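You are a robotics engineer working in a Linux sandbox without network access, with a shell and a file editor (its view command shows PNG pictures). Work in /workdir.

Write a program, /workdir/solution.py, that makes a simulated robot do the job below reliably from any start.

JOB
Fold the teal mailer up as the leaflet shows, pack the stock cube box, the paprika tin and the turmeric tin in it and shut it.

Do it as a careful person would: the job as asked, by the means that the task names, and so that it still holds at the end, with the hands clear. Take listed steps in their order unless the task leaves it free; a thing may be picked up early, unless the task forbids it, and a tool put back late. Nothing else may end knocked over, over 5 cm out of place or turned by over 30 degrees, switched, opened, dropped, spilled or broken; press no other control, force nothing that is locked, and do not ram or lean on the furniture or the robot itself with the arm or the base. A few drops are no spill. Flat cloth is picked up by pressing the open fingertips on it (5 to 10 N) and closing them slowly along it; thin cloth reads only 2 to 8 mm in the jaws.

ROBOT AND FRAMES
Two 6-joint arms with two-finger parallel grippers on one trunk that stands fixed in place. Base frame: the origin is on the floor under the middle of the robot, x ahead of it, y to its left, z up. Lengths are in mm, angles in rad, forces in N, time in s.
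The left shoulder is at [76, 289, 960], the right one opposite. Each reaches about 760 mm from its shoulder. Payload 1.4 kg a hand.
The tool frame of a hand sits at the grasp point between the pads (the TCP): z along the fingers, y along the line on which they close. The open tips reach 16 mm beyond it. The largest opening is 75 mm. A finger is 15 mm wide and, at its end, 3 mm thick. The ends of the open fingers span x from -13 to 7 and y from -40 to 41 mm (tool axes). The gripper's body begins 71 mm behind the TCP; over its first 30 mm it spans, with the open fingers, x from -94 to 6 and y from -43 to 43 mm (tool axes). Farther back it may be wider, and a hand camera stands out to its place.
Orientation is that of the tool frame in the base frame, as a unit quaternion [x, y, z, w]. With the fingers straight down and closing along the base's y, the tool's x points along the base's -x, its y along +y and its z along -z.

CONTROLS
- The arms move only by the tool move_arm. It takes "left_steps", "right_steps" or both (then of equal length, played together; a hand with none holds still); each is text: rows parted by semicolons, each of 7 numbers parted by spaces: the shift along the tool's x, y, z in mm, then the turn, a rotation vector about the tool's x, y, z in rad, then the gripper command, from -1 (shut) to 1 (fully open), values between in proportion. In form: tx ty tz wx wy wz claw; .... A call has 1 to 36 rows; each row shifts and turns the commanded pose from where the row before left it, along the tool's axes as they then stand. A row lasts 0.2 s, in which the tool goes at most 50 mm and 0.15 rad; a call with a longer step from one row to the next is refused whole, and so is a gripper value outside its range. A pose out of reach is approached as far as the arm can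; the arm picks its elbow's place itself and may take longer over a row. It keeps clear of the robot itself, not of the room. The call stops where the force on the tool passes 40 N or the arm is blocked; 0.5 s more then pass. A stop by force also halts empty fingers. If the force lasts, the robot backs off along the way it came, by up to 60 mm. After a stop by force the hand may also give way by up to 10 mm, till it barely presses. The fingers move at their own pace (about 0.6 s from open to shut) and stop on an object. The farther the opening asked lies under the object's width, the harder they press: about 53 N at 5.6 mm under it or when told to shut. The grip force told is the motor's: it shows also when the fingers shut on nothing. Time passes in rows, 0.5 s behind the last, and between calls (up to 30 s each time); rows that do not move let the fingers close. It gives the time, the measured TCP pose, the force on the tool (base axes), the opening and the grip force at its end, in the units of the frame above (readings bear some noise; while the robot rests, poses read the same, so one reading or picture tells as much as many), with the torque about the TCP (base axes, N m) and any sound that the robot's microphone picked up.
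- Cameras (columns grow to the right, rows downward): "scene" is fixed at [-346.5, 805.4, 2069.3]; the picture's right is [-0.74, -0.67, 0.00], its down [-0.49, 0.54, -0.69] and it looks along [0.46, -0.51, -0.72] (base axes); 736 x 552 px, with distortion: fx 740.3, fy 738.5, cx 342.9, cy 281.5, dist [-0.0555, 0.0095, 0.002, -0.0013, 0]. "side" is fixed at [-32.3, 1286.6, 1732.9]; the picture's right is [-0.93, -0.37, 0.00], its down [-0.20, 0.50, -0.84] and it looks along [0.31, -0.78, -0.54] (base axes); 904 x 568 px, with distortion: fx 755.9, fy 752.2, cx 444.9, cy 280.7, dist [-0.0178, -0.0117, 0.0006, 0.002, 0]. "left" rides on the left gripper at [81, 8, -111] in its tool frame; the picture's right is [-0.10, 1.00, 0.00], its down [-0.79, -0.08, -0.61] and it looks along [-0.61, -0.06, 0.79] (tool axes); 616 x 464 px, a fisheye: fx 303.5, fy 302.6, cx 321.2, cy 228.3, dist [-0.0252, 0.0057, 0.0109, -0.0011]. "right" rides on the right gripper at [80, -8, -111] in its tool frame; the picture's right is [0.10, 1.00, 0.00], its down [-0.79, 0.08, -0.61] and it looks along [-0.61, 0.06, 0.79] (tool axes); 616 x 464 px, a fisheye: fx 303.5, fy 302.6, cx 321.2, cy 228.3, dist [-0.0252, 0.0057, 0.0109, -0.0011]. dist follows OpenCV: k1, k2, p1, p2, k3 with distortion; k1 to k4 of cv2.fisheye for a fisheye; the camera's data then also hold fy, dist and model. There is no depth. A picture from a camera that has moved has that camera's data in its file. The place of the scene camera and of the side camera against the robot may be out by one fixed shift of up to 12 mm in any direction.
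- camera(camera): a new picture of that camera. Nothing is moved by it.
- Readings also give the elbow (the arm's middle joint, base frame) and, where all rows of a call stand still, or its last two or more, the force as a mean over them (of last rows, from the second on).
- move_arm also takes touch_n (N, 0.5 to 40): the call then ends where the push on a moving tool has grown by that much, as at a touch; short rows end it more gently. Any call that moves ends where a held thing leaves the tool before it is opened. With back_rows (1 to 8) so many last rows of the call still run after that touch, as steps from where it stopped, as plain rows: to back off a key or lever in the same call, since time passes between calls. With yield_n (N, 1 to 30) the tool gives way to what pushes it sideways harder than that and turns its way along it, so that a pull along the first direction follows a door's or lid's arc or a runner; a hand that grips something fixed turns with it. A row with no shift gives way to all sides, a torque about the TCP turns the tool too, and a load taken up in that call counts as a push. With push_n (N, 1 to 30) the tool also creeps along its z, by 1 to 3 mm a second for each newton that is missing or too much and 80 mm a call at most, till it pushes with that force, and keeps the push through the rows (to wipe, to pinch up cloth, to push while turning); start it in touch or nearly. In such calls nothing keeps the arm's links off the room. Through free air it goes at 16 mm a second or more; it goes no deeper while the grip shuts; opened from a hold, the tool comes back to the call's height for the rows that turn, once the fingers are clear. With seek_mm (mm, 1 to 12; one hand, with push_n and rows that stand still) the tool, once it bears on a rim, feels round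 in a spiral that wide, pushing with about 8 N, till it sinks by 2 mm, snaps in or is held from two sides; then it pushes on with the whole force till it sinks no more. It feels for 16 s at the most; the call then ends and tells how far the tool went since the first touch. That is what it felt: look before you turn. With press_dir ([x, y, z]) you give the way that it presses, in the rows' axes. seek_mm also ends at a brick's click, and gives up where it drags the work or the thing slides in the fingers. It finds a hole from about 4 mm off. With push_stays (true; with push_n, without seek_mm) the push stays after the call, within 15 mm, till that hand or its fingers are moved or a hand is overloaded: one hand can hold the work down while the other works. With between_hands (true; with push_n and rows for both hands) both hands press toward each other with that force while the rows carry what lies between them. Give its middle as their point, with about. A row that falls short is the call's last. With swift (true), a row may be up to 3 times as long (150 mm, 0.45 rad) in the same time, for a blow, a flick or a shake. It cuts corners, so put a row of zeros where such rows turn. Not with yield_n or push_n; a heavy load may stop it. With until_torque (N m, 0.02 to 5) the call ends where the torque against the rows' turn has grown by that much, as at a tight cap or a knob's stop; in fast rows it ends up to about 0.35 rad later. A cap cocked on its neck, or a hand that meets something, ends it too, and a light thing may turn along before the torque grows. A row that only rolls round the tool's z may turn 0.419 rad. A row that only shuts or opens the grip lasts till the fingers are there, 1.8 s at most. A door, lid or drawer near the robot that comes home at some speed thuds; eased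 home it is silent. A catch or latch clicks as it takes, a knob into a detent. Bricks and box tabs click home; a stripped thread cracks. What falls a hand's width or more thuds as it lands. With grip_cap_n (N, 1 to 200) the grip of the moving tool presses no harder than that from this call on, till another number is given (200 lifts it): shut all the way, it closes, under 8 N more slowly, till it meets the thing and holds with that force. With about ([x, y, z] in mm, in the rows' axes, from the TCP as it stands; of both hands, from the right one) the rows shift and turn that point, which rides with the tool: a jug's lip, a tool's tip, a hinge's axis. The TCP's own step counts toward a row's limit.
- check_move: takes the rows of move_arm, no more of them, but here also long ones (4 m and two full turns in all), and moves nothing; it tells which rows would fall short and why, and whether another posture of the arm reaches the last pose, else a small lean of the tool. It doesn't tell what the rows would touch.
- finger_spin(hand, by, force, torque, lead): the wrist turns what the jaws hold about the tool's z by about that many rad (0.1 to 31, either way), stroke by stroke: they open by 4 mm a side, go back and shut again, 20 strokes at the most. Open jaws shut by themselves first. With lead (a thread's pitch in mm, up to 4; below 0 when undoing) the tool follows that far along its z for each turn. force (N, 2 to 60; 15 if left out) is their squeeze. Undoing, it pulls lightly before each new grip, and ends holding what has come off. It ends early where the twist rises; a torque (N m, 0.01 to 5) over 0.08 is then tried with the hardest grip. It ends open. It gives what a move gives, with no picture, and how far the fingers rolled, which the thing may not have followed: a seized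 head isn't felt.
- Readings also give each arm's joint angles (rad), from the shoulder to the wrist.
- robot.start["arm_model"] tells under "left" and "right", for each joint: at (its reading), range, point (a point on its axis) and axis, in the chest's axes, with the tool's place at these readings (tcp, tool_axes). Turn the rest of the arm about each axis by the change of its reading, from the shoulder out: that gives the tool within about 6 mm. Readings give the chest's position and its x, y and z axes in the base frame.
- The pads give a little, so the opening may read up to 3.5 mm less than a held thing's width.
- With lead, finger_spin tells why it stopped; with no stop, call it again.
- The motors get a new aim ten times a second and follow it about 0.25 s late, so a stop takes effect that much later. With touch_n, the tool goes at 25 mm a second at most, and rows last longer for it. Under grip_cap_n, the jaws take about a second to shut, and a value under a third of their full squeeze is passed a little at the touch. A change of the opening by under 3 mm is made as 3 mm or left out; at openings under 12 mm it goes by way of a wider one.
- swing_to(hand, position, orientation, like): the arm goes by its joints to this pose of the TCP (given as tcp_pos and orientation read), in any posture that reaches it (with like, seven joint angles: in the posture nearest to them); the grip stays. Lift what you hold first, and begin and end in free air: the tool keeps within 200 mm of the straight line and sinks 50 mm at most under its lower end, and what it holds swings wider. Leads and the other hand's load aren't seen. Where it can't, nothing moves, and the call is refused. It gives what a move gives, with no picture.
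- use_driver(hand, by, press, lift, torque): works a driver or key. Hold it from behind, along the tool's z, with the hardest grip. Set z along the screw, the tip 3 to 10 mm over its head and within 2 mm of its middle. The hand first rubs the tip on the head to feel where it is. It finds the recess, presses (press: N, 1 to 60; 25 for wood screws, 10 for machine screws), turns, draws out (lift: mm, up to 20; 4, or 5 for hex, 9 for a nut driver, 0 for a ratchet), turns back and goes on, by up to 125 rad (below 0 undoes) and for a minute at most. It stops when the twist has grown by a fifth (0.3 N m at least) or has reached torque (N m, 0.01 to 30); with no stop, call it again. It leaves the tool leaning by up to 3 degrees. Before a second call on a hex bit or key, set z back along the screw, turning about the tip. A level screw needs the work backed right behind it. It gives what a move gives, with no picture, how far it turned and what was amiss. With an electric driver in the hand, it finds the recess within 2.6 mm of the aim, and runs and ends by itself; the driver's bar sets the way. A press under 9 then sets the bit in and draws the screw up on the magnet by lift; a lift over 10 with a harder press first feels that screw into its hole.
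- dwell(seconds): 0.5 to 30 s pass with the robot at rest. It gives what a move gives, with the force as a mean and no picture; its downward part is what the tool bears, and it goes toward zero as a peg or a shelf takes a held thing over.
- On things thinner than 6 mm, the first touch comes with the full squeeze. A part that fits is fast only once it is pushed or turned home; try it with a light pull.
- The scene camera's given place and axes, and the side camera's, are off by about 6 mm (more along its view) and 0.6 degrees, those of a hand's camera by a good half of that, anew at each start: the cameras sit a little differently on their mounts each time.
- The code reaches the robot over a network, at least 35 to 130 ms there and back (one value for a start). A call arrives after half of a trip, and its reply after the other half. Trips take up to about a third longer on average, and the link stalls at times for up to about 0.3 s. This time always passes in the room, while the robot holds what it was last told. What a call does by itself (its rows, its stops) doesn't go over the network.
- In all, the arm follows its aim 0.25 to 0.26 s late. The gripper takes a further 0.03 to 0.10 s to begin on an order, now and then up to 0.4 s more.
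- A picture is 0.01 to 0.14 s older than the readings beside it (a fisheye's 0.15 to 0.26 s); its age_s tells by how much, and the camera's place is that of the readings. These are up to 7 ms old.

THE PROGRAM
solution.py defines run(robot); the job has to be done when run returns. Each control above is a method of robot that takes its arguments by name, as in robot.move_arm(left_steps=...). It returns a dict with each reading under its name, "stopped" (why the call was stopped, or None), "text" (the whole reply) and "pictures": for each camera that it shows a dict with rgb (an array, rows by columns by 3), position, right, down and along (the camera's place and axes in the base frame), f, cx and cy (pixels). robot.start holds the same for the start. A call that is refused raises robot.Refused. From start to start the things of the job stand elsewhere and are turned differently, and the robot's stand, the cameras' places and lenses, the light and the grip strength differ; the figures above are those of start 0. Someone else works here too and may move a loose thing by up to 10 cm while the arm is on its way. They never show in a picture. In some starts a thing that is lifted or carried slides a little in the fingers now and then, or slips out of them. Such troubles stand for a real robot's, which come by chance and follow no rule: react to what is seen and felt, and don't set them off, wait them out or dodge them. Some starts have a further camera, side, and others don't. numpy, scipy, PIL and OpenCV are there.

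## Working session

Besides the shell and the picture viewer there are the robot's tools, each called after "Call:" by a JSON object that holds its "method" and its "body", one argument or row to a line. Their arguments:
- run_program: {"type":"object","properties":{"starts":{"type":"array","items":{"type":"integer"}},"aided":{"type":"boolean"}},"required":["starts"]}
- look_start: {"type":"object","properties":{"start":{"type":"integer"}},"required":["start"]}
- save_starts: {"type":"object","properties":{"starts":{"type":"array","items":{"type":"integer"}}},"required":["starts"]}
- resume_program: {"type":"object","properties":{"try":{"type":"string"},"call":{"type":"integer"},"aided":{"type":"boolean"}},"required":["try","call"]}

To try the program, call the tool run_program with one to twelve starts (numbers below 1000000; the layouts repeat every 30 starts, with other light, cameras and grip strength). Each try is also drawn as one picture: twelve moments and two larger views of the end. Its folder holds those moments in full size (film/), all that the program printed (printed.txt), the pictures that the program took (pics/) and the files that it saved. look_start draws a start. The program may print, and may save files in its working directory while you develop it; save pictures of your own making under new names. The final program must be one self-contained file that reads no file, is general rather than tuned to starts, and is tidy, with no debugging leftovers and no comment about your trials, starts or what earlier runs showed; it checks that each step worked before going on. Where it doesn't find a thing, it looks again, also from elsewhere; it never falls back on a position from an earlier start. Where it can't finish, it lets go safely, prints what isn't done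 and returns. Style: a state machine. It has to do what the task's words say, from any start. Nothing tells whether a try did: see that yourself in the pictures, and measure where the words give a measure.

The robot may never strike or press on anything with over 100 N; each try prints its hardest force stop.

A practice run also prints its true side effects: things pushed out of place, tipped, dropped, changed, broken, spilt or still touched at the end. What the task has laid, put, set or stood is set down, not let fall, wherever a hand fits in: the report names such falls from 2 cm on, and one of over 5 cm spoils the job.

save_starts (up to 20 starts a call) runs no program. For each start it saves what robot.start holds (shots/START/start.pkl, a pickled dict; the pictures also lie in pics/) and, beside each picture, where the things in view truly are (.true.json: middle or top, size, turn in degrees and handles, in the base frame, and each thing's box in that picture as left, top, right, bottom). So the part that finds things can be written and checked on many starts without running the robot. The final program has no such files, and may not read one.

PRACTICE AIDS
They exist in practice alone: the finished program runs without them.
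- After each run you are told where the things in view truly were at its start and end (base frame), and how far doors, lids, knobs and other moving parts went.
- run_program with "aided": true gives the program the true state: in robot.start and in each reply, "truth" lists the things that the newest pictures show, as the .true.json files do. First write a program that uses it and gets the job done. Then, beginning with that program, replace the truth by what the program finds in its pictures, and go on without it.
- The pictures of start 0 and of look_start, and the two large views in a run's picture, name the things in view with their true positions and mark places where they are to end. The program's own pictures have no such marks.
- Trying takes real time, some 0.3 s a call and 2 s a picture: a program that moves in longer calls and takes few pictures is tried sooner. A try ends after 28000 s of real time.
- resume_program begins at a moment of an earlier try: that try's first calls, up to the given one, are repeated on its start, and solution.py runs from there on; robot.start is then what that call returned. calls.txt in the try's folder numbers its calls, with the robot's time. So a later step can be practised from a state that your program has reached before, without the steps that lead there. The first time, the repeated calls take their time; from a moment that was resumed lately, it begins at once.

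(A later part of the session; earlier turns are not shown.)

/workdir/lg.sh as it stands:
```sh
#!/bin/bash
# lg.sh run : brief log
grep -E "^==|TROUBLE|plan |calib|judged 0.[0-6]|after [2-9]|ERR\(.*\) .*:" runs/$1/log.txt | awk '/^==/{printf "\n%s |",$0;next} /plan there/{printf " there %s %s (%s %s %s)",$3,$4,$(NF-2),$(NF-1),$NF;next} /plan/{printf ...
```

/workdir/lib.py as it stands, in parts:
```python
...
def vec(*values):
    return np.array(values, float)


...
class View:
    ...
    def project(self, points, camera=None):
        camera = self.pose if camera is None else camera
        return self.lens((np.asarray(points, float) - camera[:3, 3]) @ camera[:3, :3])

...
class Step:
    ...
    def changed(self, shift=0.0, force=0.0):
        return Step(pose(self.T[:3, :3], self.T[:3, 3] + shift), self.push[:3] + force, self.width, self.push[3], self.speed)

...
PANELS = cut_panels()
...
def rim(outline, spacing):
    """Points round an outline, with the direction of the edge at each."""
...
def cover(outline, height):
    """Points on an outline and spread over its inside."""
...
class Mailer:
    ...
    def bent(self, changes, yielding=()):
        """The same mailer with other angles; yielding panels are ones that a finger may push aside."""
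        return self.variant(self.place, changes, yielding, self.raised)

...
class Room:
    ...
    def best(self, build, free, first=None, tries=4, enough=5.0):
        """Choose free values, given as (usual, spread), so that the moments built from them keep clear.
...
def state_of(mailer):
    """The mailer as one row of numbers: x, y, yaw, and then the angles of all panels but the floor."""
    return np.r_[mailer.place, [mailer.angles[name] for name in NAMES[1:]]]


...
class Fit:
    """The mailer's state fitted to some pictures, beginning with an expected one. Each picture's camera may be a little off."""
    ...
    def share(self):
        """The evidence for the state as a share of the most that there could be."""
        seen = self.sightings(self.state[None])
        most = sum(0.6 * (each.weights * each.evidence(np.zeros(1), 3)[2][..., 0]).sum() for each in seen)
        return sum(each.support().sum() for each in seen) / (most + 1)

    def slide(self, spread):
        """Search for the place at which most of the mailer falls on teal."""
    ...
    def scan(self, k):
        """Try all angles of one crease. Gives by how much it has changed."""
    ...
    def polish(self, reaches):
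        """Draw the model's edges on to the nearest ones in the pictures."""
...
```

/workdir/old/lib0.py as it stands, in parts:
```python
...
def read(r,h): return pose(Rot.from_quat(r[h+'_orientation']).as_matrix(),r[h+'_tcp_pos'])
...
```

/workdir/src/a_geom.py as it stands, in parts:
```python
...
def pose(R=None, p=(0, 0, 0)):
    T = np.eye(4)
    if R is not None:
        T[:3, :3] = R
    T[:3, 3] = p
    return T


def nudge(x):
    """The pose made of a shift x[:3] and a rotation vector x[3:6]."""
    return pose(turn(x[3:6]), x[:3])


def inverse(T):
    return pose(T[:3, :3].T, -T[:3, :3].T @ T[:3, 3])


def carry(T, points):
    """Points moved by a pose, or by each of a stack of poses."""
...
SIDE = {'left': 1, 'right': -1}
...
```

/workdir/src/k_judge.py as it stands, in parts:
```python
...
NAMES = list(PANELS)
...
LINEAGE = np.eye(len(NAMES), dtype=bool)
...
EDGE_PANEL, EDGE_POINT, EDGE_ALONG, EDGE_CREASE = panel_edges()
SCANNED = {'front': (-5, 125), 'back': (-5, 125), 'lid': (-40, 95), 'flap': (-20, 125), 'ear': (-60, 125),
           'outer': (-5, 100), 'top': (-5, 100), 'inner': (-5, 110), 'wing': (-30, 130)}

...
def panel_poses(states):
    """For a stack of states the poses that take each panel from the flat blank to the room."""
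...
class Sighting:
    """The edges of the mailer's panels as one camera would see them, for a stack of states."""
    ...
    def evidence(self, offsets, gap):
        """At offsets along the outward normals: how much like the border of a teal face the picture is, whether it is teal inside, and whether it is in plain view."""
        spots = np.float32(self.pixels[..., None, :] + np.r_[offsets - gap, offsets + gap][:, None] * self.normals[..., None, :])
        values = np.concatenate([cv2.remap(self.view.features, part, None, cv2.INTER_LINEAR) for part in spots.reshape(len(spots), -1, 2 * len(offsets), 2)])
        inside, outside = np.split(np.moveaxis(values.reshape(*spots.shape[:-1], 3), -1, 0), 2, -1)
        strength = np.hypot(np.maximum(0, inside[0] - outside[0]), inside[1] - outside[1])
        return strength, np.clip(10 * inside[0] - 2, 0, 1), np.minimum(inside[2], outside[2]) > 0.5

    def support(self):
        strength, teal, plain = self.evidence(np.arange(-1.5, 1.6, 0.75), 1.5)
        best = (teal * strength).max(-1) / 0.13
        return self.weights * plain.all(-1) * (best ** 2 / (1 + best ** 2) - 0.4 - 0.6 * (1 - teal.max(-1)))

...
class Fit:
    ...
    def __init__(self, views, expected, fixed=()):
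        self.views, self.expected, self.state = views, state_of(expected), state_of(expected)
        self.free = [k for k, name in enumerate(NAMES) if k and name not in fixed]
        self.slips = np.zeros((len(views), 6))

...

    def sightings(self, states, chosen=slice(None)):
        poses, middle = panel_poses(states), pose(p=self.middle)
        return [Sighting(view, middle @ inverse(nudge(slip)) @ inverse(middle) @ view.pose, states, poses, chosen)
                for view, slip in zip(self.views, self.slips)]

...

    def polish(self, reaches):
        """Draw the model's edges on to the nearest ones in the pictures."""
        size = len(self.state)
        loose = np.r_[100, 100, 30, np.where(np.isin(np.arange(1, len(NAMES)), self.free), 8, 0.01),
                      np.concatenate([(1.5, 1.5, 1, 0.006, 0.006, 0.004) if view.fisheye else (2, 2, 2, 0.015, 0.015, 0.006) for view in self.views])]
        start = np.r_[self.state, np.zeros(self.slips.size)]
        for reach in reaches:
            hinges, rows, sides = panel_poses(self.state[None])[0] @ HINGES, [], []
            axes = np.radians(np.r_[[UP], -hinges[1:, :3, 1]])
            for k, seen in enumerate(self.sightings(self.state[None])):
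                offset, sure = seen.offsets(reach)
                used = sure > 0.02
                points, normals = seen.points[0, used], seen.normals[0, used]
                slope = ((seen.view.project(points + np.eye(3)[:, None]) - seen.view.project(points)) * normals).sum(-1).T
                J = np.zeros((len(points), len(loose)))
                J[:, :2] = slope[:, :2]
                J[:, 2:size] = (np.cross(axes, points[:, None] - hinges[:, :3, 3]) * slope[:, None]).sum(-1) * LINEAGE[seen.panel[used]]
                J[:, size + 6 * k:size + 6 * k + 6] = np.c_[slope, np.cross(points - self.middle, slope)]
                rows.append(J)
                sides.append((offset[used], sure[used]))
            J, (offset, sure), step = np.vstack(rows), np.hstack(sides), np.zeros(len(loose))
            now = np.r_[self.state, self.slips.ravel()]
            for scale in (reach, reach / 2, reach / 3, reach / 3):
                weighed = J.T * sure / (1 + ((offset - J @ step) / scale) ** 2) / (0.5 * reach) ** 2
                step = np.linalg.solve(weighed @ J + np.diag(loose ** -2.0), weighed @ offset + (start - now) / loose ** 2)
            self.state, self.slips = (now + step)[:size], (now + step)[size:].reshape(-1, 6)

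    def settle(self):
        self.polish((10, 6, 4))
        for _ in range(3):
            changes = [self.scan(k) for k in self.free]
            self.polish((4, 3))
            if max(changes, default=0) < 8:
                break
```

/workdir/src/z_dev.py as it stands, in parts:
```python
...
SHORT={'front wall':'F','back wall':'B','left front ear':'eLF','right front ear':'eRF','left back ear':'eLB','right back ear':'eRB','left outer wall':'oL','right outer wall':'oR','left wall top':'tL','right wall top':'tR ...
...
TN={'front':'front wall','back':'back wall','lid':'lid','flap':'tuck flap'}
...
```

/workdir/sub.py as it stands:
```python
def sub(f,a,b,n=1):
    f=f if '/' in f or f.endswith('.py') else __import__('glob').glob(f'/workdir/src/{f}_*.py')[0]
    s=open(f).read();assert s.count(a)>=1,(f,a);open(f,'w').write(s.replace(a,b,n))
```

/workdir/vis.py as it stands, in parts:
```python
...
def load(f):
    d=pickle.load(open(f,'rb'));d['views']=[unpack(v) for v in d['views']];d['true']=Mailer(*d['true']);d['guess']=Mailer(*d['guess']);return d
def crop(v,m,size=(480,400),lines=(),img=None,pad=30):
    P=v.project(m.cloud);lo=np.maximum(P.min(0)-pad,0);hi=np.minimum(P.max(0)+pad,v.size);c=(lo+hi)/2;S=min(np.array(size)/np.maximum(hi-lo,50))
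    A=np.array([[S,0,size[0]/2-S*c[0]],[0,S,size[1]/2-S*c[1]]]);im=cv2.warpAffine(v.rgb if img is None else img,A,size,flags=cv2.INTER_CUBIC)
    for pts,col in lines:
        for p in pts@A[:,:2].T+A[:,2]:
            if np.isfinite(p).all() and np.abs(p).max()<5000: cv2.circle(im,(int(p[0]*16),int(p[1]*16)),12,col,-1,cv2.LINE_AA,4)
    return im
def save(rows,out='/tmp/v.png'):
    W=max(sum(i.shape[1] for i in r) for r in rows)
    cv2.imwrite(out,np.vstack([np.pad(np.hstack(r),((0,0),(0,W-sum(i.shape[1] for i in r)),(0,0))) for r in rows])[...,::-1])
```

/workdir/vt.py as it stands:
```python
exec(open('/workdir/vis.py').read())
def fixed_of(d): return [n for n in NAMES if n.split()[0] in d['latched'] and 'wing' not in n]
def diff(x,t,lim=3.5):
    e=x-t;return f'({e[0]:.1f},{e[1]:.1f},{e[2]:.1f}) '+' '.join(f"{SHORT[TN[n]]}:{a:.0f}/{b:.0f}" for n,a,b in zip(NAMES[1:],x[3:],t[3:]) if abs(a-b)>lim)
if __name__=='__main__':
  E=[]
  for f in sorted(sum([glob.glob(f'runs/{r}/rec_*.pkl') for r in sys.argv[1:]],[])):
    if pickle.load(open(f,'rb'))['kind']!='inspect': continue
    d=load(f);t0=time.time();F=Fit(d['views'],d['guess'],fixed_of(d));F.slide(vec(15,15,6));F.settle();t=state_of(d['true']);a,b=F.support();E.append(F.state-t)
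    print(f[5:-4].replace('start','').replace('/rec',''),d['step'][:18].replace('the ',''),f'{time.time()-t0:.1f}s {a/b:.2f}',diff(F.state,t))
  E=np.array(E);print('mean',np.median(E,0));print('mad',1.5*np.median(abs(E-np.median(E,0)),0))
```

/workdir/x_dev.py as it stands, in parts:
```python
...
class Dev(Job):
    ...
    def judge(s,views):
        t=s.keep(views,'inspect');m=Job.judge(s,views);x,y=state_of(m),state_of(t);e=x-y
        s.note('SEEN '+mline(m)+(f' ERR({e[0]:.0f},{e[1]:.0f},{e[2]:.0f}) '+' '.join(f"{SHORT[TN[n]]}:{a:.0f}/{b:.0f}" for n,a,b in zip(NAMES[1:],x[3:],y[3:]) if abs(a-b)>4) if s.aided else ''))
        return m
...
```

```bash
cd /workdir; cat src/b_cam.py src/d_flat.py; for s in 63 65 66; do ./lg.sh 098_start$s | cut -c1-200; done
```

```text
# ---------------------------------------------------------------- cameras

MOUNTS = {'left': nudge(vec(80.4, 7.8, -111.1, -0.497, -0.547, 1.601)),
          'right': nudge(vec(80.3, -8.0, -111.0, -0.534, -0.484, 1.415))}
CELL = 4.0
MAP = np.dstack(np.meshgrid(np.arange(80, 900, CELL), np.arange(-640, 680, CELL), indexing='ij'))


class View:
    """A picture with its lens and the pose of its camera."""

    def __init__(self, picture):
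        self.rgb = np.asarray(picture['rgb'])
        self.focal = vec(picture['f'], picture.get('fy', picture['f']))
        self.centre = vec(picture['cx'], picture['cy'])
        self.dist = np.r_[picture.get('dist', []), np.zeros(5)][:5]
        self.fisheye = picture.get('model') == 'fisheye'
        u, _, vt = np.linalg.svd(np.array([picture[k] for k in ('right', 'down', 'along')], float).T)
        self.pose = pose(u @ vt, picture['position'])
        self.size = self.rgb.shape[1::-1]
        red, green, blue = self.rgb.astype(np.float32).transpose(2, 0, 1)
        self.light = (red + green + blue) / 3
        self.teal = (np.minimum(green, 1.15 * blue) - red) / (self.light + 10)
        self.tints = {name: np.clip((excess / (self.light + 10) - low) / (high - low), 0, 1) for name, excess, low, high in (
            ('stock cube box', green - np.maximum(red, blue), 0.04, 0.38), ('paprika tin', red - np.maximum(green, blue), 0.32, 0.95),
            ('turmeric tin', np.minimum(np.minimum(red, green) - blue, 1.5 * (green - 0.6 * blue) - 0.4 * red), 0.38, 0.7))}
        self.hidden = cv2.dilate(np.float32((self.light < 45) & (self.teal < 0.15) & (sum(self.tints.values()) < 0.3)), None)

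    @cached_property
    def features(self):
        """For each pixel how teal and how bright it is, and whether nothing hides it."""
        return cv2.GaussianBlur(np.dstack([self.teal, np.log(self.light + 10), 1 - self.hidden]), None, 0.7)

    def lens(self, X):
        """Pixels of points given in the camera's own axes."""
        d = self.dist
        if self.fisheye:
            r = np.hypot(X[..., 0], X[..., 1]) + 1e-9
            angle = np.minimum(np.arctan2(r, X[..., 2]), 1.9)
            s = angle * angle
            flat = X[..., :2] * (angle * (1 + s * (d[0] + s * (d[1] + s * (d[2] + s * d[3])))) / r)[..., None]
        else:
            depth = np.maximum(X[..., 2], 1.0)
            a, b = X[..., 0] / depth, X[..., 1] / depth
            s = np.minimum(a * a + b * b, 2.0)
            k = 1 + s * (d[0] + s * (d[1] + s * d[4]))
            flat = np.stack([a * k + 2 * d[2] * a * b + d[3] * (s + 2 * a * a),
                             b * k + 2 * d[3] * a * b + d[2] * (s + 2 * b * b)], -1)
        return flat * self.focal + self.centre

    def project(self, points, camera=None):
        camera = self.pose if camera is None else camera
        return self.lens((np.asarray(points, float) - camera[:3, 3]) @ camera[:3, :3])

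    def hide(self, centres, radii):
        """Mark what some balls cover."""
        local = carry(inverse(self.pose), centres)
        for point, (x, y), radius in zip(local, self.lens(local), radii):
            if point[2] > 0:
                size = self.focal[0] * np.arcsin(min(1.0, radius / np.linalg.norm(point)))
                cv2.circle(self.hidden, (round(x), round(y)), round(size), 1.0, -1)

    def hide_solid(self, corners):
        outline = cv2.convexHull(np.int32(self.project(corners)))
        cv2.polylines(cv2.fillConvexPoly(self.hidden, outline, 1.0), [outline], True, 1.0, 9)

    def overhead(self, image, height):
        """An image of this view laid out on the map of the table, as if everything lay at one height."""
        pixels = self.project(np.dstack([MAP, np.full(MAP.shape[:2], height)])).astype(np.float32)
        return cv2.remap(image, pixels, None, cv2.INTER_LINEAR)


def sample(image, pixels, outside=0.0):
    return map_coordinates(image, [pixels[..., 1], pixels[..., 0]], order=1, cval=outside)


def across(view, points, along, camera):
    """Pixels of points on edges, and the edges' unit normals in the picture."""
    pixels = view.project(points, camera)
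    tangent = view.project(points + along, camera) - pixels
    normal = np.c_[-tangent[:, 1], tangent[:, 0]]
    return pixels, normal / (np.linalg.norm(normal, axis=1, keepdims=True) + 1e-9)


def find_steps(image, pixels, normals, reach):
    """Along each normal the strongest rise of the image: offset, height, and the values either side."""
    offsets = np.arange(-reach - 1.5, reach + 1.6, 0.25)
    line = sample(image, pixels[:, None] + offsets[None, :, None] * normals[:, None])
    rise = line[:, 12:] - line[:, :-12]
    best = rise.argmax(1)
    rows = np.arange(len(best))
    window = line[rows[:, None], best[:, None] + np.arange(13)]
    height = rise[rows, best] * (best > 0) * (best < rise.shape[1] - 1)
    share = np.clip((window - window[:, :1]) / np.maximum(height, 1e-6)[:, None], 0, 1)
    where = offsets[best] + 0.25 * (12.5 - share.sum(1))
    return where, height, window[:, 0], window[:, -1]


FINGER_EDGES = (((-6.2, 37.5, 14.6), (-32.1, 37.5, -21.4), 14, -1),
                ((3.9, 37.5, 14.6), (-3.8, 37.5, 14.6), 5, -1),
                ((5.6, 41.3, 13.0), (5.6, 44.4, -4.4), 14, 1),
                ((5.6, 38.2, 14.6), (5.6, 39.5, 14.6), 3, 0))


def find_mount(view, nominal):
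    """How a hand camera sits on its tool, from the outline of the open fingertips."""
    points, along, outward = [], [], []
    for side in (-1, 1):
        for a, b, count, facing in FINGER_EDGES:
            a, b = vec(*a) * (1, side, 1), vec(*b) * (1, side, 1)
            points += list(a + np.linspace(0.05, 0.95, count)[:, None] * (b - a))
            along += [unit(b - a)] * count
            outward += [facing * side] * count
    points, along, outward = np.array(points), np.array(along), np.array(outward)
    x, green = np.zeros(6), view.rgb[..., 1].astype(np.float32)
    for reach in (14, 7, 3, 2):
        pixels, normals = across(view, points, along, nominal @ nudge(x))
        normals *= np.where(outward != 0, np.sign(normals[:, 0] * outward), -np.sign(normals[:, 1]))[:, None]
        where, height, dark, _ = find_steps(np.log(green + 30), pixels, normals, reach)
        if reach < 4:
            where = find_steps(green, pixels, normals, reach)[0]
        good = (height > 0.25) & (dark < np.log(140))
        seen = pixels + where[:, None] * normals

        def misfit(x):
            off = ((view.project(points, nominal @ nudge(x)) - seen) * normals).sum(1)
            return np.r_[off * good / 0.4, x[:3] / 3, x[3:] / 0.005]
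        x = least_squares(misfit, x, loss='soft_l1').x
    return x if good.mean() > 0.6 else None


HALF_OUTLINE = [(-117, 10), (-117, 95), (-114.5, 95), (-112, 127), (-99, 150), (-66, 150), (-64, 148), (-64, 97),
                (-60, 97), (-60, 157), (-56, 157), (-53, 219), (53, 219), (56, 157), (60, 157), (60, 97), (64, 97),
                (64, 148), (66, 150), (99, 150), (112, 127), (114.5, 95), (117, 95), (117, 88), (121, 88),
                (125, 101), (135, 114), (150, 126), (167, 136), (207, 136), (224, 88), (232, 88), (232, 83), (265, 83), (277, 77), (283, 63)]
OUTLINE = np.array(HALF_OUTLINE + [(u, -v) for u, v in HALF_OUTLINE[::-1]], float)
CARD = 2.5
TABLE = 740.0


def outline_points():
    points, along = [], []
    for a, b in zip(OUTLINE[:-1], OUTLINE[1:]):
        length = np.linalg.norm(b - a)
        slit = max(abs(abs(a[0]) - 62), abs(abs(b[0]) - 62)) < 3
        if length > 22 and not slit:
            t = np.arange(3, length - 2, 4)[:, None] / length
            points += list(a + t * (b - a))
            along += [(b - a) / length] * len(t)
    count = len(points)
    return np.c_[points, np.full(count, CARD)], np.c_[along, np.zeros(count)]


def find_blank(views, yaws=range(-180, 180, 4)):
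    """The place where the flat blank's shape fits the teal in some pictures best, and the share of it that is seen there."""
    teal = np.max([view.overhead(np.clip(5 * view.teal - 0.75, 0, 1), TABLE) for view in views], 0)
    seen = np.max([view.overhead(np.float32(view.light > 50), TABLE) for view in views], 0)
    found, half = [], 80
    for yaw in yaws:
        shape = np.zeros((2 * half + 1,) * 2, np.float32)
        cv2.fillPoly(shape, [np.int32(np.round((OUTLINE @ rz(yaw)[:2, :2].T)[:, ::-1] / CELL + half))], 1.0)
        score = cv2.filter2D(2 * teal - seen, -1, 2 * shape - cv2.dilate(shape, np.ones((13, 13))), borderType=cv2.BORDER_CONSTANT)
        found.append((score.max() / shape.sum(), *MAP.reshape(-1, 2)[score.argmax()], yaw))
    share, *place = max(found)
    return vec(*place), share


def camera_over_blank(view, camera, reaches=(30, 18, 9, 4, 2, 2)):
    """Refine a camera's pose in the flat blank's frame. Gives the pose, its weight and the count of edge points."""
    points, along = outline_points()
    x = np.zeros(6)
    for reach in reaches:
        guess = camera @ nudge(x)
        pixels, normals = across(view, points, along, guess)
        inward = view.project(points - np.cross((0, 0, 1), along), guess) - pixels
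        normals *= np.sign((inward * normals).sum(1))[:, None]
        where, height, _, _ = find_steps(view.teal, pixels, normals, reach)
        seen = pixels + where[:, None] * normals
        good = (height > 0.12) & (sample(view.light, seen - 3 * normals) > 0.9 * sample(view.light, seen + 3 * normals))
        if good.sum() < 30:
            return camera, None, 0

        def misfit(x):
            off = ((view.project(points[good], camera @ nudge(x)) - seen[good]) * normals[good]).sum(1)
            return np.r_[off, x[:3] / 30, x[3:] / 0.2]
        fit = least_squares(misfit, x, loss='cauchy', f_scale=max(0.6, reach / 5))
        x = fit.x
    spread = np.linalg.inv(fit.jac.T @ fit.jac) * 0.5 ** 2 + np.diag([0.3 ** 2] * 3 + [0.002 ** 2] * 3)
    return camera @ nudge(x), np.linalg.cholesky(np.linalg.inv(spread)).T, int((abs(fit.fun[:-6]) < 0.8).sum())


def frame_of(place):
    return pose(rz(place[2]), (place[0], place[1], TABLE))


def calibrate(body, shots, place):
    """Fit both arms' errors and the blank's place to pictures of the flat blank."""
    size = len(ERROR_SIZE)
    loads = [body[view.name].chain.load(view.q) for view, _, _ in shots]

    def misfit(x):
        blank, out = frame_of(place + x[:3]), [x[3:], x[:3] / 100]
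        for (view, camera, weight), load in zip(shots, loads):
            arm = body[view.name]
            errors = (x[3:3 + size] if view.name == 'left' else x[3 + size:]) * ERROR_SIZE
            D = inverse(blank @ camera) @ arm.true_pose(view.q, view.strain, errors, load) @ arm.mount
            out.append(weight @ np.r_[D[:3, 3], cv2.Rodrigues(D[:3, :3])[0].ravel()])
        return np.concatenate(out)
    fit = least_squares(misfit, np.zeros(3 + 2 * size), loss='soft_l1', f_scale=2.0, max_nfev=15)
    fit = least_squares(misfit, fit.x, loss='cauchy', f_scale=2.5, max_nfev=10)
    body['left'].errors = fit.x[3:3 + size] * ERROR_SIZE
    body['right'].errors = fit.x[3 + size:] * ERROR_SIZE
    return place + fit.x[:3], np.linalg.norm(fit.fun[3 + 2 * size:].reshape(-1, 6), axis=1)
   calibrated [450.4 128.1 -22.9] [4 1 4 3 5 3 3 2 2 2 1 3 6 2 2 2 1 2 3 5] M(451,131,-23)
lift left wing [63] t99 | 14.9 m-1.2 there 0.2 m6.7 (420 83 -0) 0.0 m15.7
lift left wing [83] t131 | 0.5 m6.0 1.9 m1.3
raise back wall [100] t160 | 0.5 m6.1
set back wall [139] t225 | 0.9 m6.6
crease front wall [171] t292 | 0.5 m7.0 ERR(2,-2,0) iL:6/-0
set front wall [191] t342 | 2.8 m6.6 ERR(1,0,-0) iL:5/0 iR:4/-0
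turn left back ear in [224] t404 | 7.0 m-2.2 there 7.1 m-1.2 (433 140 -8) ERR(0,-0,0) iL:6/0 iR:4/-0
turn left front ear in [251] t490 | 4.1 m-0.0 ERR(-0,-1,0) iL:4/-0
turn right back ear in [280] t581 | 1.0 m7.3 ERR(-0,0,0) iR:4/-0
turn right front ear in [308] t642 | 3.2 m-2.1 ERR(-0,1,0) iR:5/-0
crease right side [336] t704 | 2566.7 m-31.2 there 0.1 m9.3 (412 79 -0) 0.3 m10.8 ERR(1,-1,-0) iR:5/-0
crease right side [350] t735 | 0.8 m10.9 ERR(2,-1,-1) iR:5/-0
roll right side in [370] t785 | 3.7 m4.3 ERR(2,-1,-0) eRB:84/90
flatten left wing [410] t850 | 4.4 m3.5 ERR(1,-0,-0) eRB:84/90
crease left side [436] t911 | 0.4 m10.4 ERR(-1,0,0) eRB:84/90
roll left side in [456] t960 | 2.1 m7.0 ERR(1,1,0) eLB:84/90 eRB:84/90
fold flap [497] t1030 | 0.0 m10.4 ERR(1,-1,-0) eLB:84/90 eRB:84/90
fold right wing [531] t1098 | 2371.1 m-59.1 there 4.4 m5.0 (407 -3 -2) 0.0 m19.8 ERR(0,-0,-0) eLB:84/90 eRB:84/90
fold right wing [546] t1143 | 3.0 m3.2   judged 0.69 after 1 M(413,1,-3) wR=103 ERR(0,-0,-0) eLB:84/90 eRB:84/90 iR:101/97
fold left wing [576] t1212 | 6.0 m3.9 ERR(1,-2,-0) eLB:84/90 eRB:84/90 iR:101/97
pack turmeric tin [605] t1283 | 3.6 m2.4 ERR(1,-1,0) eLB:84/90 eRB:84/90 iR:101/97
pack paprika tin [628] t1327 | 7.0 m-0.5 there 3.9 m1.0 (433 117 4) ERR(1,-1,-0) eLB:84/90 eRB:84/90 iR:101/97
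pack stock cube box [649] t1372 | 3.3 m1.7 ERR(1,-1,-0) eLB:84/90 eRB:84/90 iR:101/97
tuck flap in [672] t1415 | 1.7 m7.1   judged 0.67 after 1 M(408,-4,-3) lid=72 flap=101 ERR(1,-1,-0) flap:92/101 eLB:84/90 eRB:84/90 oL:96/90 iR:101/97 wL:91/102
press lid shut [699] t1466 | 0.0 m17.8 ERR(1,2,0) eLB:84/90 eRB:84/90 oL:97/90 iR:101/97 wL:74/102 wR:74/95
None [719] t1507 |

   calibrated [454.8 100.2 -37.3] [2 2 5 5 2 2 2 2 3 2 2 2 3 2 3 1 1 4 2 2] M(444,105,-37)
lift left wing [57] t90 | 2800.4 m-87.1 there 0.2 m7.0 (421 53 2) 0.0 m15.4
lift left wing [77] t125 | 0.7 m6.1 0.8 m10.1 ERR(-1,-1,-0) iR:4/0
raise back wall [94] t153 | 0.8 m6.1
set back wall [133] t216 | 1.2 m4.4 ERR(-1,-1,-0) iR:6/0
crease front wall [165] t282 | 0.4 m7.5 ERR(1,-1,-0) iR:5/-0
set front wall [185] t331 | 1.0 m8.8 ERR(-1,0,0) tL:4/0 iR:8/-0
turn left back ear in [218] t392 | 12.3 m-1.6 there 5.1 m4.6 (418 72 3) 0.7 m5.9 ERR(-1,-1,-0) iR:8/-0
turn left back ear in [233] t438 | 6.0 m-1.5 ERR(-6,-0,-0) iR:8/-0
turn left back ear in [260] t535 | 1.4 m3.4 ERR(-3,-1,0) tL:4/0 iR:9/-0
turn left front ear in [287] t592 | 3.5 m2.4 ERR(-1,-0,-0) iR:7/-0
turn right back ear in [316] t680 | 0.7 m3.1 ERR(-1,-0,0) tL:5/0 iL:-4/0 iR:9/-0
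turn right back ear in [349] t739 | 0.2 m10.1 ERR(0,1,0) tL:5/0 iR:8/-0
turn right front ear in [372] t785 | 1.2 m2.5 ERR(0,-0,0) iR:9/-0
crease right side [400] t840 | 848.7 m-23.8 there 0.9 m10.0 (379 66 12) 0.3 m11.3 ERR(-0,0,-0) iR:9/-0
crease right side [420] t877 | 5.9 m2.3 ERR(-1,1,0) iR:9/-0
roll right side in [440] t932 | 0.3 m9.4   judged 0.60 after 14 eRF=87 oR=52 tR=23 iR=58 ERR(1,-1,-0) eRF:95/87 oR:-4/52 tR:-6/23 iR:-7/58
crease right side [482] t997 | 2.5 m3.6   judged 0.66 after 5 M(405,75,9) ERR(0,0,-0) eRF:94/87 oR:-3/52 tR:-13/23 iR:-13/58
crease right side [502] t1065 | 3.3 m2.1   judged 0.67 after 1 M(414,76,9) ERR(0,-0,0) eRF:93/87 oR:-4/52 tR:-11/23 iR:-12/58
crease right side [522] t1120 | 3.6 m1.5   judged 0.66 after 1 M(425,76,10) oR=51 ERR(0,-0,-0) eRF:93/87 oR:-3/51 tR:-12/23 iR:-13/58
crease right side [542] t1169 |

   calibrated [411.4 80.4 8.7] [4 2 4 4 3 2 142 2 3 2 3 2 7 2 3 3 1 6 2 4] M(412,79,9)
lift left wing [57] t93 | 0.3 m6.4 0.4 m11.3
raise back wall [74] t121 | 0.3 m6.5
set back wall [106] t184 | 3.2 m5.6
crease front wall [138] t253 | 4.8 m2.2
set front wall [158] t307 | 2.9 m6.6   TROUBLE right hand out of reach, approached as far as the arm can: row 1 (row 1: the arm would meet the other arm; short by 13.0 mm and 0.017 rad) ERR(1,-2,-0) i
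set front wall [182] t348 | 1.0 m8.2 there 2.8 m6.9 (420 90 -14) 1.7 m3.8   TROUBLE the fingers did not shut on the card ERR(1,-1,0) iR:4/-0
set back wall [195] t374 | 13.6 m-0.5 there 14.5 m0.0 (430 -20 1) 0.6 m10.3
set back wall [209] t402 | 17.3 m0.2 there 14.6 m-0.8 (419 60 0)
set front wall [239] t528 | 8.4 m3.2 there 3.2 m6.0 (428 55 -10) 0.1 m9.2
set front wall [254] t592 | 2.8 m6.1 ERR(1,-1,-0) iR:6/0
turn left back ear in [287] t664 | 4.6 m0.8 ERR(-3,-2,-0) iR:6/0
turn left front ear in [314] t726 | 4.8 m1.4 ERR(1,-2,-1) iR:6/0
turn right back ear in [343] t782 | 0.9 m7.1 ERR(2,-1,-1) tR:-4/0 iR:6/0
turn right front ear in [370] t839 | 3.1 m-2.3 ERR(0,-1,-0) iR:7/0
crease right side [399] t897 | 6633.1 m-38.9 there 0.1 m9.2 (416 67 1) 0.5 m11.5   judged 0.64 after 6 M(423,66,1) B=87 ERR(-1,-0,-0) oR:93/0 tR:73/0 iR:112/0
roll right side in [413] t926 | 3.9 m4.2   judged 0.65 after 2 eRF=82 ERR(0,-2,-0) eRF:92/82 oR:91/0 tR:64/0 iR:117/0
roll right side in [440] t984 | 2.4 m5.7   judged 0.64 after 1 ERR(-0,-2,-0) eRF:93/79 oR:90/0 tR:72/0 iR:111/0
roll right side in [467] t1034 | 3.6 m4.5   judged 0.64 after 1 eRF=82 ERR(0,-2,-0) eRF:92/82 oR:91/0 tR:70/0 iR:112/-0
roll right side in [494] t1084 | 2.1 m5.9   judged 0.75 after 4 M(427,52,5) eRF=83 ERR(-2,-2,-1) iR:7/-0
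turn right back ear in [521] t1133 | 4.6 m0.2 ERR(-2,-1,-0) iR:7/-0
crease right side [544] t1189 | 0.2 m8.9 ERR(-1,-1,-0) iR:7/-0
crease right side [564] t1237 | 0.2 m8.1 ERR(-1,-1,-0) iR:7/-0
roll right side in [584] t1286 |
```

```bash
cd /workdir; cat /tmp/v1.py /tmp/v2.py; ls runs/098_start65/ | head -50; cat src/[a-y]_*.py > lib.py
```

```text
exec(open('/workdir/vis.py').read())
rows=[]
for f in sys.argv[1:]:
    d=load('/workdir/runs/'+f);r=[]
    for v in d['views'][:3]:
        r.append(crop(v,d['true'],(420,340)))
    rows.append(r)
save(rows)
exec(open('/workdir/vis.py').read())
def overlay(F,size=(420,340),focus=None):
    r=[]
    for seen in F.sightings(F.state[None]):
        s=seen.support()[0];w=seen.weights[0];P=seen.pixels[0]
        r.append(crop(seen.view,focus or mailer_of(F.state),size,[(P[(w>0.05)&(s>0)],(0,255,0)),(P[(w>0.05)&(s<0)],(255,0,0)),(P[(w>0.05)&(s==0)],(255,255,0))]))
    return r
if __name__=='__main__':
  d=load('/workdir/runs/'+sys.argv[1]);rows=[]
  F=Fit(d['views'],d['true'],NAMES);F.polish((10,6,4,3,3));print(F.share(),F.state-F.expected,F.slips);rows.append(overlay(F,(620,480))[:2])
  rows.append(overlay(F,(620,480))[2:])
  save([r for r in rows if r])
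calls.txt
ck_0057.pkl
ck_0077.pkl
ck_0094.pkl
ck_0133.pkl
ck_0165.pkl
ck_0185.pkl
ck_0218.pkl
ck_0233.pkl
ck_0260.pkl
ck_0287.pkl
ck_0316.pkl
ck_0349.pkl
ck_0372.pkl
ck_0400.pkl
ck_0420.pkl
ck_0440.pkl
ck_0482.pkl
ck_0502.pkl
ck_0522.pkl
ck_0542.pkl
film
film.png
log.txt
pics
printed.txt
rec_0057.pkl
rec_0077.pkl
rec_0094.pkl
rec_0133.pkl
rec_0165.pkl
rec_0185.pkl
rec_0218.pkl
rec_0233.pkl
rec_0260.pkl
rec_0287.pkl
rec_0316.pkl
rec_0349.pkl
rec_0372.pkl
rec_0400.pkl
rec_0420.pkl
rec_0440.pkl
rec_0482.pkl
rec_0502.pkl
rec_0522.pkl
rec_0542.pkl
solution.py
```

```bash
cd /workdir; cat > /tmp/v3.py <<'E'
exec(open('/workdir/vis.py').read())
rows=[]
for f in sys.argv[1:]:
    d=load('/workdir/runs/'+f);r=[]
    for v in d['views'][:3]:
        im=v.rgb.copy();im[v.hidden>0.5]=im[v.hidden>0.5]//2+np.uint8([90,0,0])
        r.append(cv2.resize(im,(480,360)) if v.fisheye else crop(v,d['true'],(400,360),img=im))
    rows.append(r)
save(rows)
E
python /tmp/v3.py 098_start65/rec_0482.pkl 098_start66/rec_0413.pkl
```

```text
(no output)
```

View /tmp/v.png

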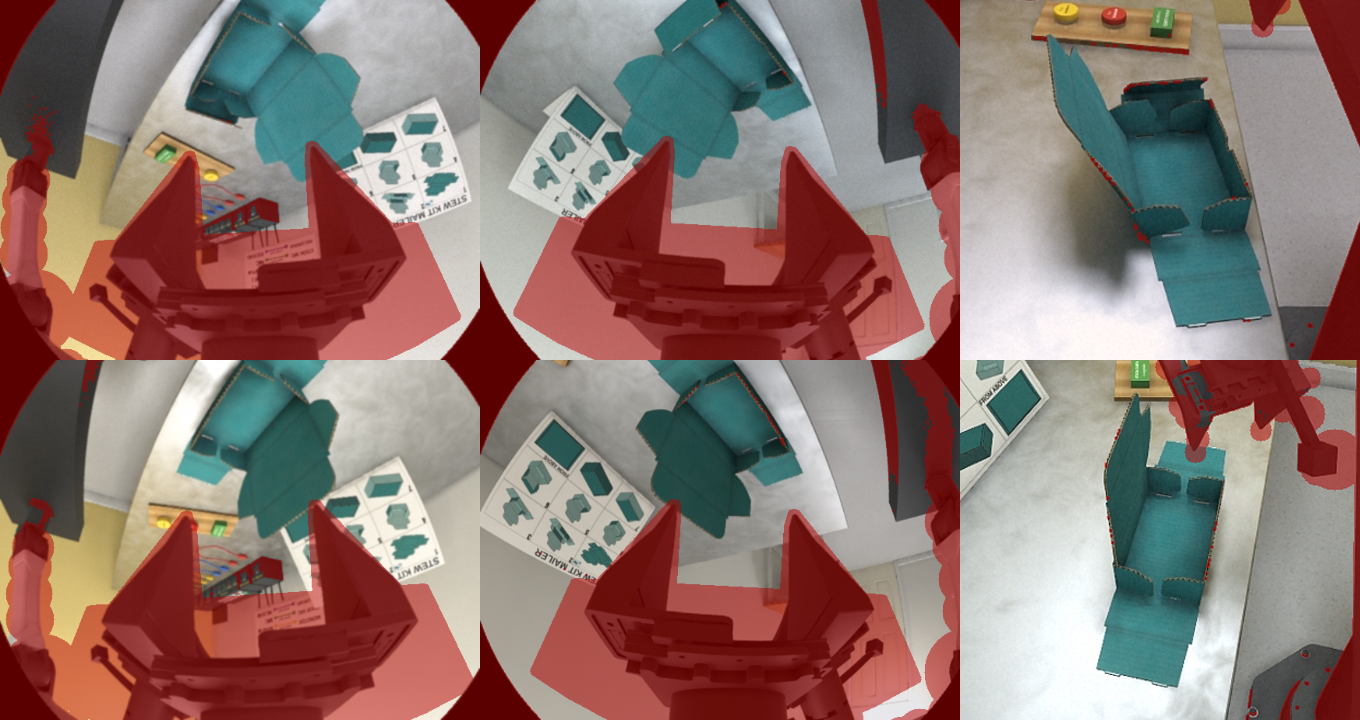

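```bash
cd /workdir; cat > /tmp/d1.py <<'E'
import sys;A=sys.argv[1:];sys.argv=sys.argv[:1]
exec(open('/workdir/vt.py').read().split("if __name__")[0])
for f in A:
    d=load('/workdir/runs/'+f);t=state_of(d['true']);print(f,len(d['views']),'guess',diff(state_of(d['guess']),t))
    F=Fit(d['views'],d['guess'],fixed_of(d));t0=time.time();F.slide(vec(15,15,6));print('slide',f'{F.share():.2f}',diff(F.state,t),time.time()-t0)
    F.polish((10,6,4));print('pol',f'{F.share():.2f}',diff(F.state,t),time.time()-t0,F.slips[:,:3].ravel(),np.degrees(F.slips[:,3:]).ravel())
    for _ in range(3):
        c=[F.scan(k) for k in F.free];print('scan',f'{F.share():.2f}',diff(F.state,t),time.time()-t0)
        F.polish((4,3));print('pol',f'{F.share():.2f}',diff(F.state,t),time.time()-t0)
E
python /tmp/d1.py 098_start65/rec_0482.pkl 098_start66/rec_0413.pkl
```

```text
098_start65/rec_0482.pkl 4 guess (0.2,1.1,-0.5) oR:9/52 tR:-3/23 iR:9/58
slide -0.11 (8.5,-8.6,2.8) oR:9/52 tR:-3/23 iR:9/58 0.06923627853393555
pol 0.55 (0.6,-1.1,-0.4) eRF:91/87 oR:10/52 tR:-3/23 iR:9/58 0.11132669448852539 [ 0.8  0.7  0.7 -1.6 -1.8 -1.7  0.5  0.9 -0.6  0.8  1.  -0.2] [ 0.  -0.1 -0.  -0.1  0.1 -0.   0.1 -0.3  0.  -0.2  0.   0. ]
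scan 0.61 (0.6,-1.1,-0.4) eRF:99/87 oR:-5/52 tR:-5/23 iR:-2/58 0.49711132049560547
pol 0.60 (0.6,-1.0,-0.4) eRF:94/87 oR:-6/52 tR:-6/23 iR:-3/58 0.5226664543151855
scan 0.61 (0.6,-1.0,-0.4) eRF:99/87 oR:-6/52 tR:-6/23 iR:1/58 0.9019145965576172
pol 0.60 (0.6,-1.0,-0.4) eRF:94/87 oR:-7/52 tR:-7/23 iR:0/58 0.9272091388702393
scan 0.63 (0.6,-1.0,-0.4) eRF:99/87 oR:-7/52 tR:-7/23 iR:-5/58 1.3170173168182373
pol 0.66 (0.6,-1.0,-0.4) eRF:94/87 oR:-9/52 tR:-8/23 iR:-6/58 1.3444552421569824
098_start66/rec_0413.pkl 4 guess (-6.5,-1.5,-0.9) tR:-4/0 iR:7/0
slide -0.54 (8.7,-29.3,5.5) tR:-4/0 iR:7/0 0.06013298034667969
pol -0.20 (8.1,-29.8,3.8) F:82/86 flap:12/-0 oL:6/0 oR:-9/0 tR:-8/0 wL:28/23 0.10195136070251465 [-1.3  0.4 -0.5  0.5 -0.1  0.1  0.8 -0.2  0.6  0.5 -0.4  0.5] [-0.1 -0.   0.1  0.   0.  -0.  -0.1  0.3 -0.   0.   0.  -0.1]
scan 0.08 (8.1,-29.8,3.8) F:79/86 B:117/87 eLF:3/90 eRF:123/87 eLB:51/84 eRB:114/83 oL:10/0 oR:-9/0 tR:-8/0 wL:-15/23 wR:6/0 0.48713064193725586
pol 0.07 (5.1,-26.3,2.8) F:81/86 B:115/87 eLF:4/90 eRF:120/87 eLB:52/84 eRB:112/83 oL:10/0 oR:-7/0 tL:5/0 tR:-7/0 iL:5/0 wL:-13/23 0.5112180709838867
scan 0.15 (5.1,-26.3,2.8) F:81/86 B:115/87 flap:4/-0 eLF:18/90 eRF:123/87 eLB:48/84 eRB:112/83 oL:7/0 oR:-7/0 tL:4/0 tR:-5/0 iL:4/0 wL:-12/23 wR:6/0 0.9008009433746338
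pol 0.13 (4.1,-23.6,2.3) F:81/86 B:114/87 flap:5/-0 eLF:16/90 eRF:120/87 eLB:52/84 eRB:110/83 oL:7/0 oR:-6/0 tL:7/0 tR:-5/0 iL:7/0 wL:-11/23 0.9239521026611328
scan 0.14 (4.1,-23.6,2.3) F:82/86 B:114/87 eLF:60/90 eRF:123/87 eLB:52/84 eRB:105/83 oL:4/0 oR:-6/0 tL:4/0 tR:-5/0 iL:7/0 iR:-5/0 wL:-12/23 wR:6/0 1.3066778182983398
pol 0.15 (2.8,-21.1,1.7) F:83/86 B:111/87 lid:4/0 eLF:62/90 eRF:118/87 eLB:56/84 eRB:103/83 oL:5/0 oR:-5/0 tL:5/0 tR:-4/0 iL:8/0 iR:-4/0 wL:-11/23 1.331697702407837
```

```bash
cd /workdir; cp -r src bak/src_ctx16; cat > /tmp/ed.py <<'E'
import sys;sys.path.insert(0,'/workdir')
from sub import sub
sub('b','''    def lens(self, X):''','''    @cached_property
    def votes(self):
        """At half size: 1 where the picture is teal, -1 where it is not, and 0 where it is hidden."""
        return cv2.pyrDown(np.clip(10 * self.teal - 2.2, -1, 1) * (1 - self.hidden))

    def lens(self, X):''')
sub('k','''SCANNED = {''','''RIMS = [np.insert(rim(outline, 50)[0], 2, 1.5, 1) for _, _, outline in PANELS.values()]
CHAINS = [{'back': 9, 'lid': 12}, {'lid': 9, 'flap': 18}] + [{f'{hand} outer': 12, f'{hand} top': 27, f'{hand} inner': 30} for hand in SIDE]
SCANNED = {''')
sub('k',"'outer': (-5, 100), 'top': (-5, 100), 'inner': (-5, 110)","'outer': (0, 100), 'top': (0, 100), 'inner': (0, 110)")
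s=open('/workdir/src/k_judge.py').read()
a=s.index('    def sightings(self');b=s.index('    def polish(self')
s=s[:a]+'''    def cameras(self):
        middle = pose(p=self.middle)
        return [(view, middle @ inverse(nudge(slip)) @ inverse(middle) @ view.pose) for view, slip in zip(self.views, self.slips)]

    def sightings(self, states, chosen=slice(None)):
        poses = panel_poses(states)
        return [Sighting(view, camera, states, poses, chosen) for view, camera in self.cameras()]

    def coverage(self, states, moving=LINEAGE[:, 0]):
        """For a stack of states that differ in some panels: how much more teal than not their silhouettes cover."""
        poses, total = panel_poses(states), np.zeros(len(states))
        for view, camera in self.cameras():
            rims = [np.int32(8 * view.project(carry(poses[:, k], points), camera)) for k, points in enumerate(RIMS)]
            still = np.zeros(view.votes.shape, np.uint8)
            for k in np.flatnonzero(~moving):
                cv2.fillPoly(still, rims[k][:1], 1, shift=4)
            for n in range(len(states)):
                mask = still.copy()
                for k in np.flatnonzero(moving):
                    cv2.fillPoly(mask, rims[k][n:n + 1], 1, shift=4)
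                total[n] += cv2.mean(view.votes, mask)[0] * cv2.countNonZero(mask)
        return total / 15

    def score(self, states, moving=LINEAGE[:, 0]):
        edges = sum(each.support().sum(1) for each in self.sightings(states, np.flatnonzero(moving[EDGE_PANEL])))
        return edges + self.coverage(states, moving)

    def worth(self):
        return self.score(self.state[None])[0]

    def share(self):
        """The evidence for the state's edges as a share of the most that there could be."""
        seen = self.sightings(self.state[None])
        most = sum(0.6 * (each.weights * each.evidence(np.zeros(1), 3)[2][..., 0]).sum() for each in seen)
        return sum(each.support().sum() for each in seen) / (most + 1)

    def slide(self):
        """Search for the place at which the silhouette fits best."""
        rng = np.random.default_rng(0)
        for scale in (50, 30, 18, 11, 7, 4, 2):
            states = np.tile(self.state, (25, 1))
            states[1:, :3] += scale * rng.normal(size=(24, 3)) * (1, 1, 0.35)
            self.state = states[self.coverage(states).argmax()]

    def scan(self, steps):
        """Try all angles of some creases, each in its own steps. Gives by how much they have changed."""
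        creases = np.array([NAMES.index(name) for name in steps])
        before = self.state[2 + creases]
        angles = np.array([before, *product(*(np.arange(*SCANNED[name.split()[-1]], step) for name, step in steps.items()))])
        states = np.tile(self.state, (len(angles), 1))
        states[:, 2 + creases] = angles
        surprise = np.log1p(((angles - self.expected[2 + creases]) / 6) ** 2).sum(1)
        self.state = states[np.argmax(self.score(states, LINEAGE[:, creases].any(1)) - surprise)]
        return np.abs(self.state[2 + creases] - before).max()

'''+s[b:]
s=s.replace('def polish(self, reaches):','def polish(self, reaches, give=8.0):').replace("np.where(np.isin(np.arange(1, len(NAMES)), self.free), 8, 0.01)","np.where(np.isin(NAMES[1:], self.free), give, 0) + 0.01")
s=s.replace("self.free = [k for k, name in enumerate(NAMES) if k and name not in fixed]","self.free = [name for name in NAMES[1:] if name not in fixed]")
s=s.replace("""            self.state, self.slips = (now + step)[:size], (now + step)[size:].reshape(-1, 6)
""","""            self.state, self.slips = (now + step)[:size], (now + step)[size:].reshape(-1, 6)
            self.state[3:] = np.maximum(self.state[3:], [SCANNED[name.split()[-1]][0] for name in NAMES[1:]])
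""")
a=s.index('    def settle(self')
s=s[:a]+'''    def settle(self, widely=False):
        for steps in CHAINS * widely:
            if set(steps) <= set(self.free):
                self.scan(steps)
        self.polish((10, 6, 4))
        for _ in range(3):
            changes = [self.scan({name: 2 if name in ('back', 'lid') else 3}) for name in self.free]
            self.polish((4, 3))
            if max(changes) < 8:
                break
        return self


def recognised(views, guesses, known):
    """The fit that some pictures bear out best. The search begins with the likeliest of some guesses, and widens."""
    fits = [Fit(views, guess, known) for guess in guesses * 2]
    for fit in fits[len(guesses):]:
        fit.slide()
    for fit in fits:
        fit.polish((12, 8, 5, 3), 0.0)
    found = []
    for fit in sorted(fits, key=Fit.worth, reverse=True):
        found += [copy(fit).settle(), copy(fit).settle(True)]
        if max(found, key=Fit.worth).share() > 0.6:
            break
    return max(found, key=Fit.worth)
'''
open('/workdir/src/k_judge.py','w').write(s)
E
python /tmp/ed.py; head -20 src/a_geom.py; cat > vt.py <<'E'
exec(open('/workdir/vis.py').read())
def known_of(d):
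    g=d['guess'].angles;t=d['true'].angles
    k={n:g[n] for h in d['latched'] for n in NAMES if re.match(f'{h} (top|inner|.*ear)',n)}
    if not os.environ.get('FREE'): k.update({f'{h} {p}':0.0 for h in SIDE for p in('top','inner') if h not in d['latched'] and abs(t[h+' top'])+abs(t[h+' inner'])<4 and g[h+' top']<30})
    return k
def diff(x,t,lim=4.5):
    e=x-t;return f'({e[0]:.1f},{e[1]:.1f},{e[2]:.1f}) '+' '.join(f"{SHORT[TN[n]]}:{a:.0f}/{b:.0f}" for n,a,b in zip(NAMES[1:],x[3:],t[3:]) if abs(a-b)>lim)
if __name__=='__main__':
  E=[];cv2.setNumThreads(1)
  for f in sorted(sum([glob.glob(f'runs/{r}/rec_*.pkl' if 'rec' not in r else f'runs/{r}') for r in sys.argv[1:]],[])):
    if pickle.load(open(f,'rb'))['kind']!='inspect': continue
    d=load(f);t0=time.time();k=known_of(d);g=d['guess'].bent(k);F=recognised(d['views'],[g,g.bent({**d['seen'][1],**k})],k);t=state_of(d['true']);E.append(F.state-t)
    for n in k: t[2+NAMES.index(n)]=k[n]
    print(f[5:-4].replace('start','').replace('/rec',''),d['step'][:18].replace('the ',''),f'{time.time()-t0:.1f}s {F.share():.2f}',diff(F.state,t),flush=True)
  E=np.array(E);print('mean',np.median(E,0));print('mad',1.5*np.median(abs(E-np.median(E,0)),0))
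E
```

```text
import re
from collections import Counter
from contextlib import suppress
from enum import Enum
from functools import cached_property, lru_cache, partial
from itertools import accumulate, product

import numpy as np
import cv2
from scipy.ndimage import map_coordinates
from scipy.optimize import least_squares
from scipy.spatial import ConvexHull
from scipy.spatial.transform import Rotation


# ---------------------------------------------------------------- geometry

def vec(*values):
    return np.array(values, float)
```

```bash
cd /workdir; sed -i 's/^from contextlib import suppress/from contextlib import suppress\nfrom copy import copy/' src/a_geom.py; cat src/[a-y]_*.py > lib.py; export OMP_NUM_THREADS=1; (FREE=1 python vt.py 098_start65 > /tmp/a.txt 2>&1 &  FREE=1 python vt.py 098_start66 > /tmp/b.txt 2>&1; wait); cat /tmp/a.txt /tmp/b.txt | cut -c1-150
```

```text
098_65_0057 find mailer an 2.7s 0.75 (-0.5,-0.0,-0.2) 
098_65_0077 lift left wing 2.6s 0.78 (-1.1,-0.2,-0.2) 
098_65_0094 lift left wing 2.6s 0.75 (-0.7,-1.2,-0.1) 
098_65_0133 raise back wal 2.6s 0.70 (-0.4,-0.5,-0.4) 
098_65_0165 set back wall 3.9s 0.78 (-1.4,-0.6,-0.5) 
098_65_0185 crease front w 2.6s 0.73 (1.0,-1.0,-0.3) 
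098_65_0218 set front wall 3.7s 0.82 (-0.6,0.1,0.1) 
098_65_0233 turn left back 2.5s 0.82 (-1.2,-0.8,-0.0) 
098_65_0260 turn left back 3.1s 0.81 (-5.9,-0.6,-0.3) 
098_65_0287 turn left back 2.5s 0.80 (-2.5,-1.0,0.0) 
098_65_0316 turn left fron 2.5s 0.79 (-0.7,-0.2,-0.3) 
098_65_0349 turn right bac 3.6s 0.77 (-0.7,0.1,0.0) 
098_65_0372 turn right bac 2.5s 0.80 (0.1,0.5,0.0) 
098_65_0400 turn right fro 2.5s 0.81 (0.5,-0.2,0.0) 
098_65_0420 crease right s 3.2s 0.80 (-0.4,0.2,-0.0) 
098_65_0440 crease right s 2.6s 0.80 (-0.7,0.6,0.0) iR:6/-0
098_65_0482 roll right sid 5.3s 0.68 (0.5,-1.2,-0.4) eRF:94/87 tR:102/23
098_65_0502 crease right s 4.1s 0.68 (-0.1,0.0,-0.2) tR:102/23
098_65_0522 crease right s 4.9s 0.72 (0.3,-0.0,-0.1) eRF:94/87 tR:81/23 iR:81/58
098_65_0542 crease right s 4.3s 0.68 (-0.1,-0.5,-0.2) eRF:100/87 tR:102/23
mean [-0.6 -0.2 -0.2 -1.1  0.  -0.5  1.5 -0.1  0.6 -0.4 -0.2  0.  -0.2  1.   1.7  1.4  2.5 -0.5 -0.1]
mad [0.8 0.5 0.2 0.5 1.  1.8 0.5 0.6 0.7 0.4 1.2 0.  0.2 0.6 1.3 0.6 1.1 0.8 0.5]
098_66_0057 find mailer an 2.6s 0.81 (1.1,0.1,-0.1) 
098_66_0074 lift left wing 2.5s 0.81 (0.2,-0.9,-0.2) 
098_66_0106 raise back wal 2.7s 0.78 (-0.7,-0.9,-0.3) 
098_66_0138 set back wall 3.9s 0.83 (0.5,-0.5,-0.1) 
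098_66_0158 crease front w 2.6s 0.76 (1.4,-0.4,0.6) 
098_66_0182 set front wall 2.5s 0.74 (1.0,-1.9,-0.3) 
098_66_0195 set front wall 3.0s 0.76 (0.5,-0.8,0.4) 
098_66_0209 set back wall 2.5s 0.76 (0.8,-0.9,0.1) 
098_66_0239 set back wall 2.5s 0.73 (1.9,-1.0,-0.8) 
098_66_0254 set front wall 2.4s 0.77 (0.9,-2.1,-0.4) 
098_66_0287 set front wall 3.6s 0.85 (0.5,-0.7,-0.4) 
098_66_0314 turn left back 2.4s 0.82 (-2.8,-2.1,-0.1) 
098_66_0343 turn left fron 2.5s 0.83 (0.7,-2.2,-0.7) 
098_66_0370 turn right bac 2.4s 0.80 (1.6,-1.3,-0.6) 
098_66_0399 turn right fro 2.4s 0.78 (0.0,-1.4,-0.4) 
098_66_0413 crease right s 2.8s 0.74 (-0.8,-0.4,-0.2) 
098_66_0440 roll right sid 3.2s 0.77 (-0.1,-1.6,-0.2) 
098_66_0467 roll right sid 3.9s 0.76 (-0.4,-2.1,-0.3) 
098_66_0494 roll right sid 3.4s 0.76 (-0.1,-1.7,-0.4) 
098_66_0521 roll right sid 3.5s 0.74 (-2.3,-2.3,-0.7) 
098_66_0544 turn right bac 2.8s 0.75 (-2.4,-0.8,-0.4) 
098_66_0564 crease right s 2.8s 0.76 (-0.7,-0.9,-0.4) iR:7/-0
098_66_0584 crease right s 2.8s 0.77 (-0.9,-1.1,-0.2) iR:7/-0
mean [ 0.2 -1.  -0.3 -1.  -0.1 -0.4  1.6 -0.4 -0.4 -0.3  0.1 -0.1  0.   0.8  0.8  0.9  1.8  0.1 -0.1]
mad [1.3 0.7 0.2 0.6 0.4 0.9 0.4 0.8 0.6 0.4 0.8 0.2 0.2 1.2 1.1 1.4 1.3 0.3 0.3]
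```

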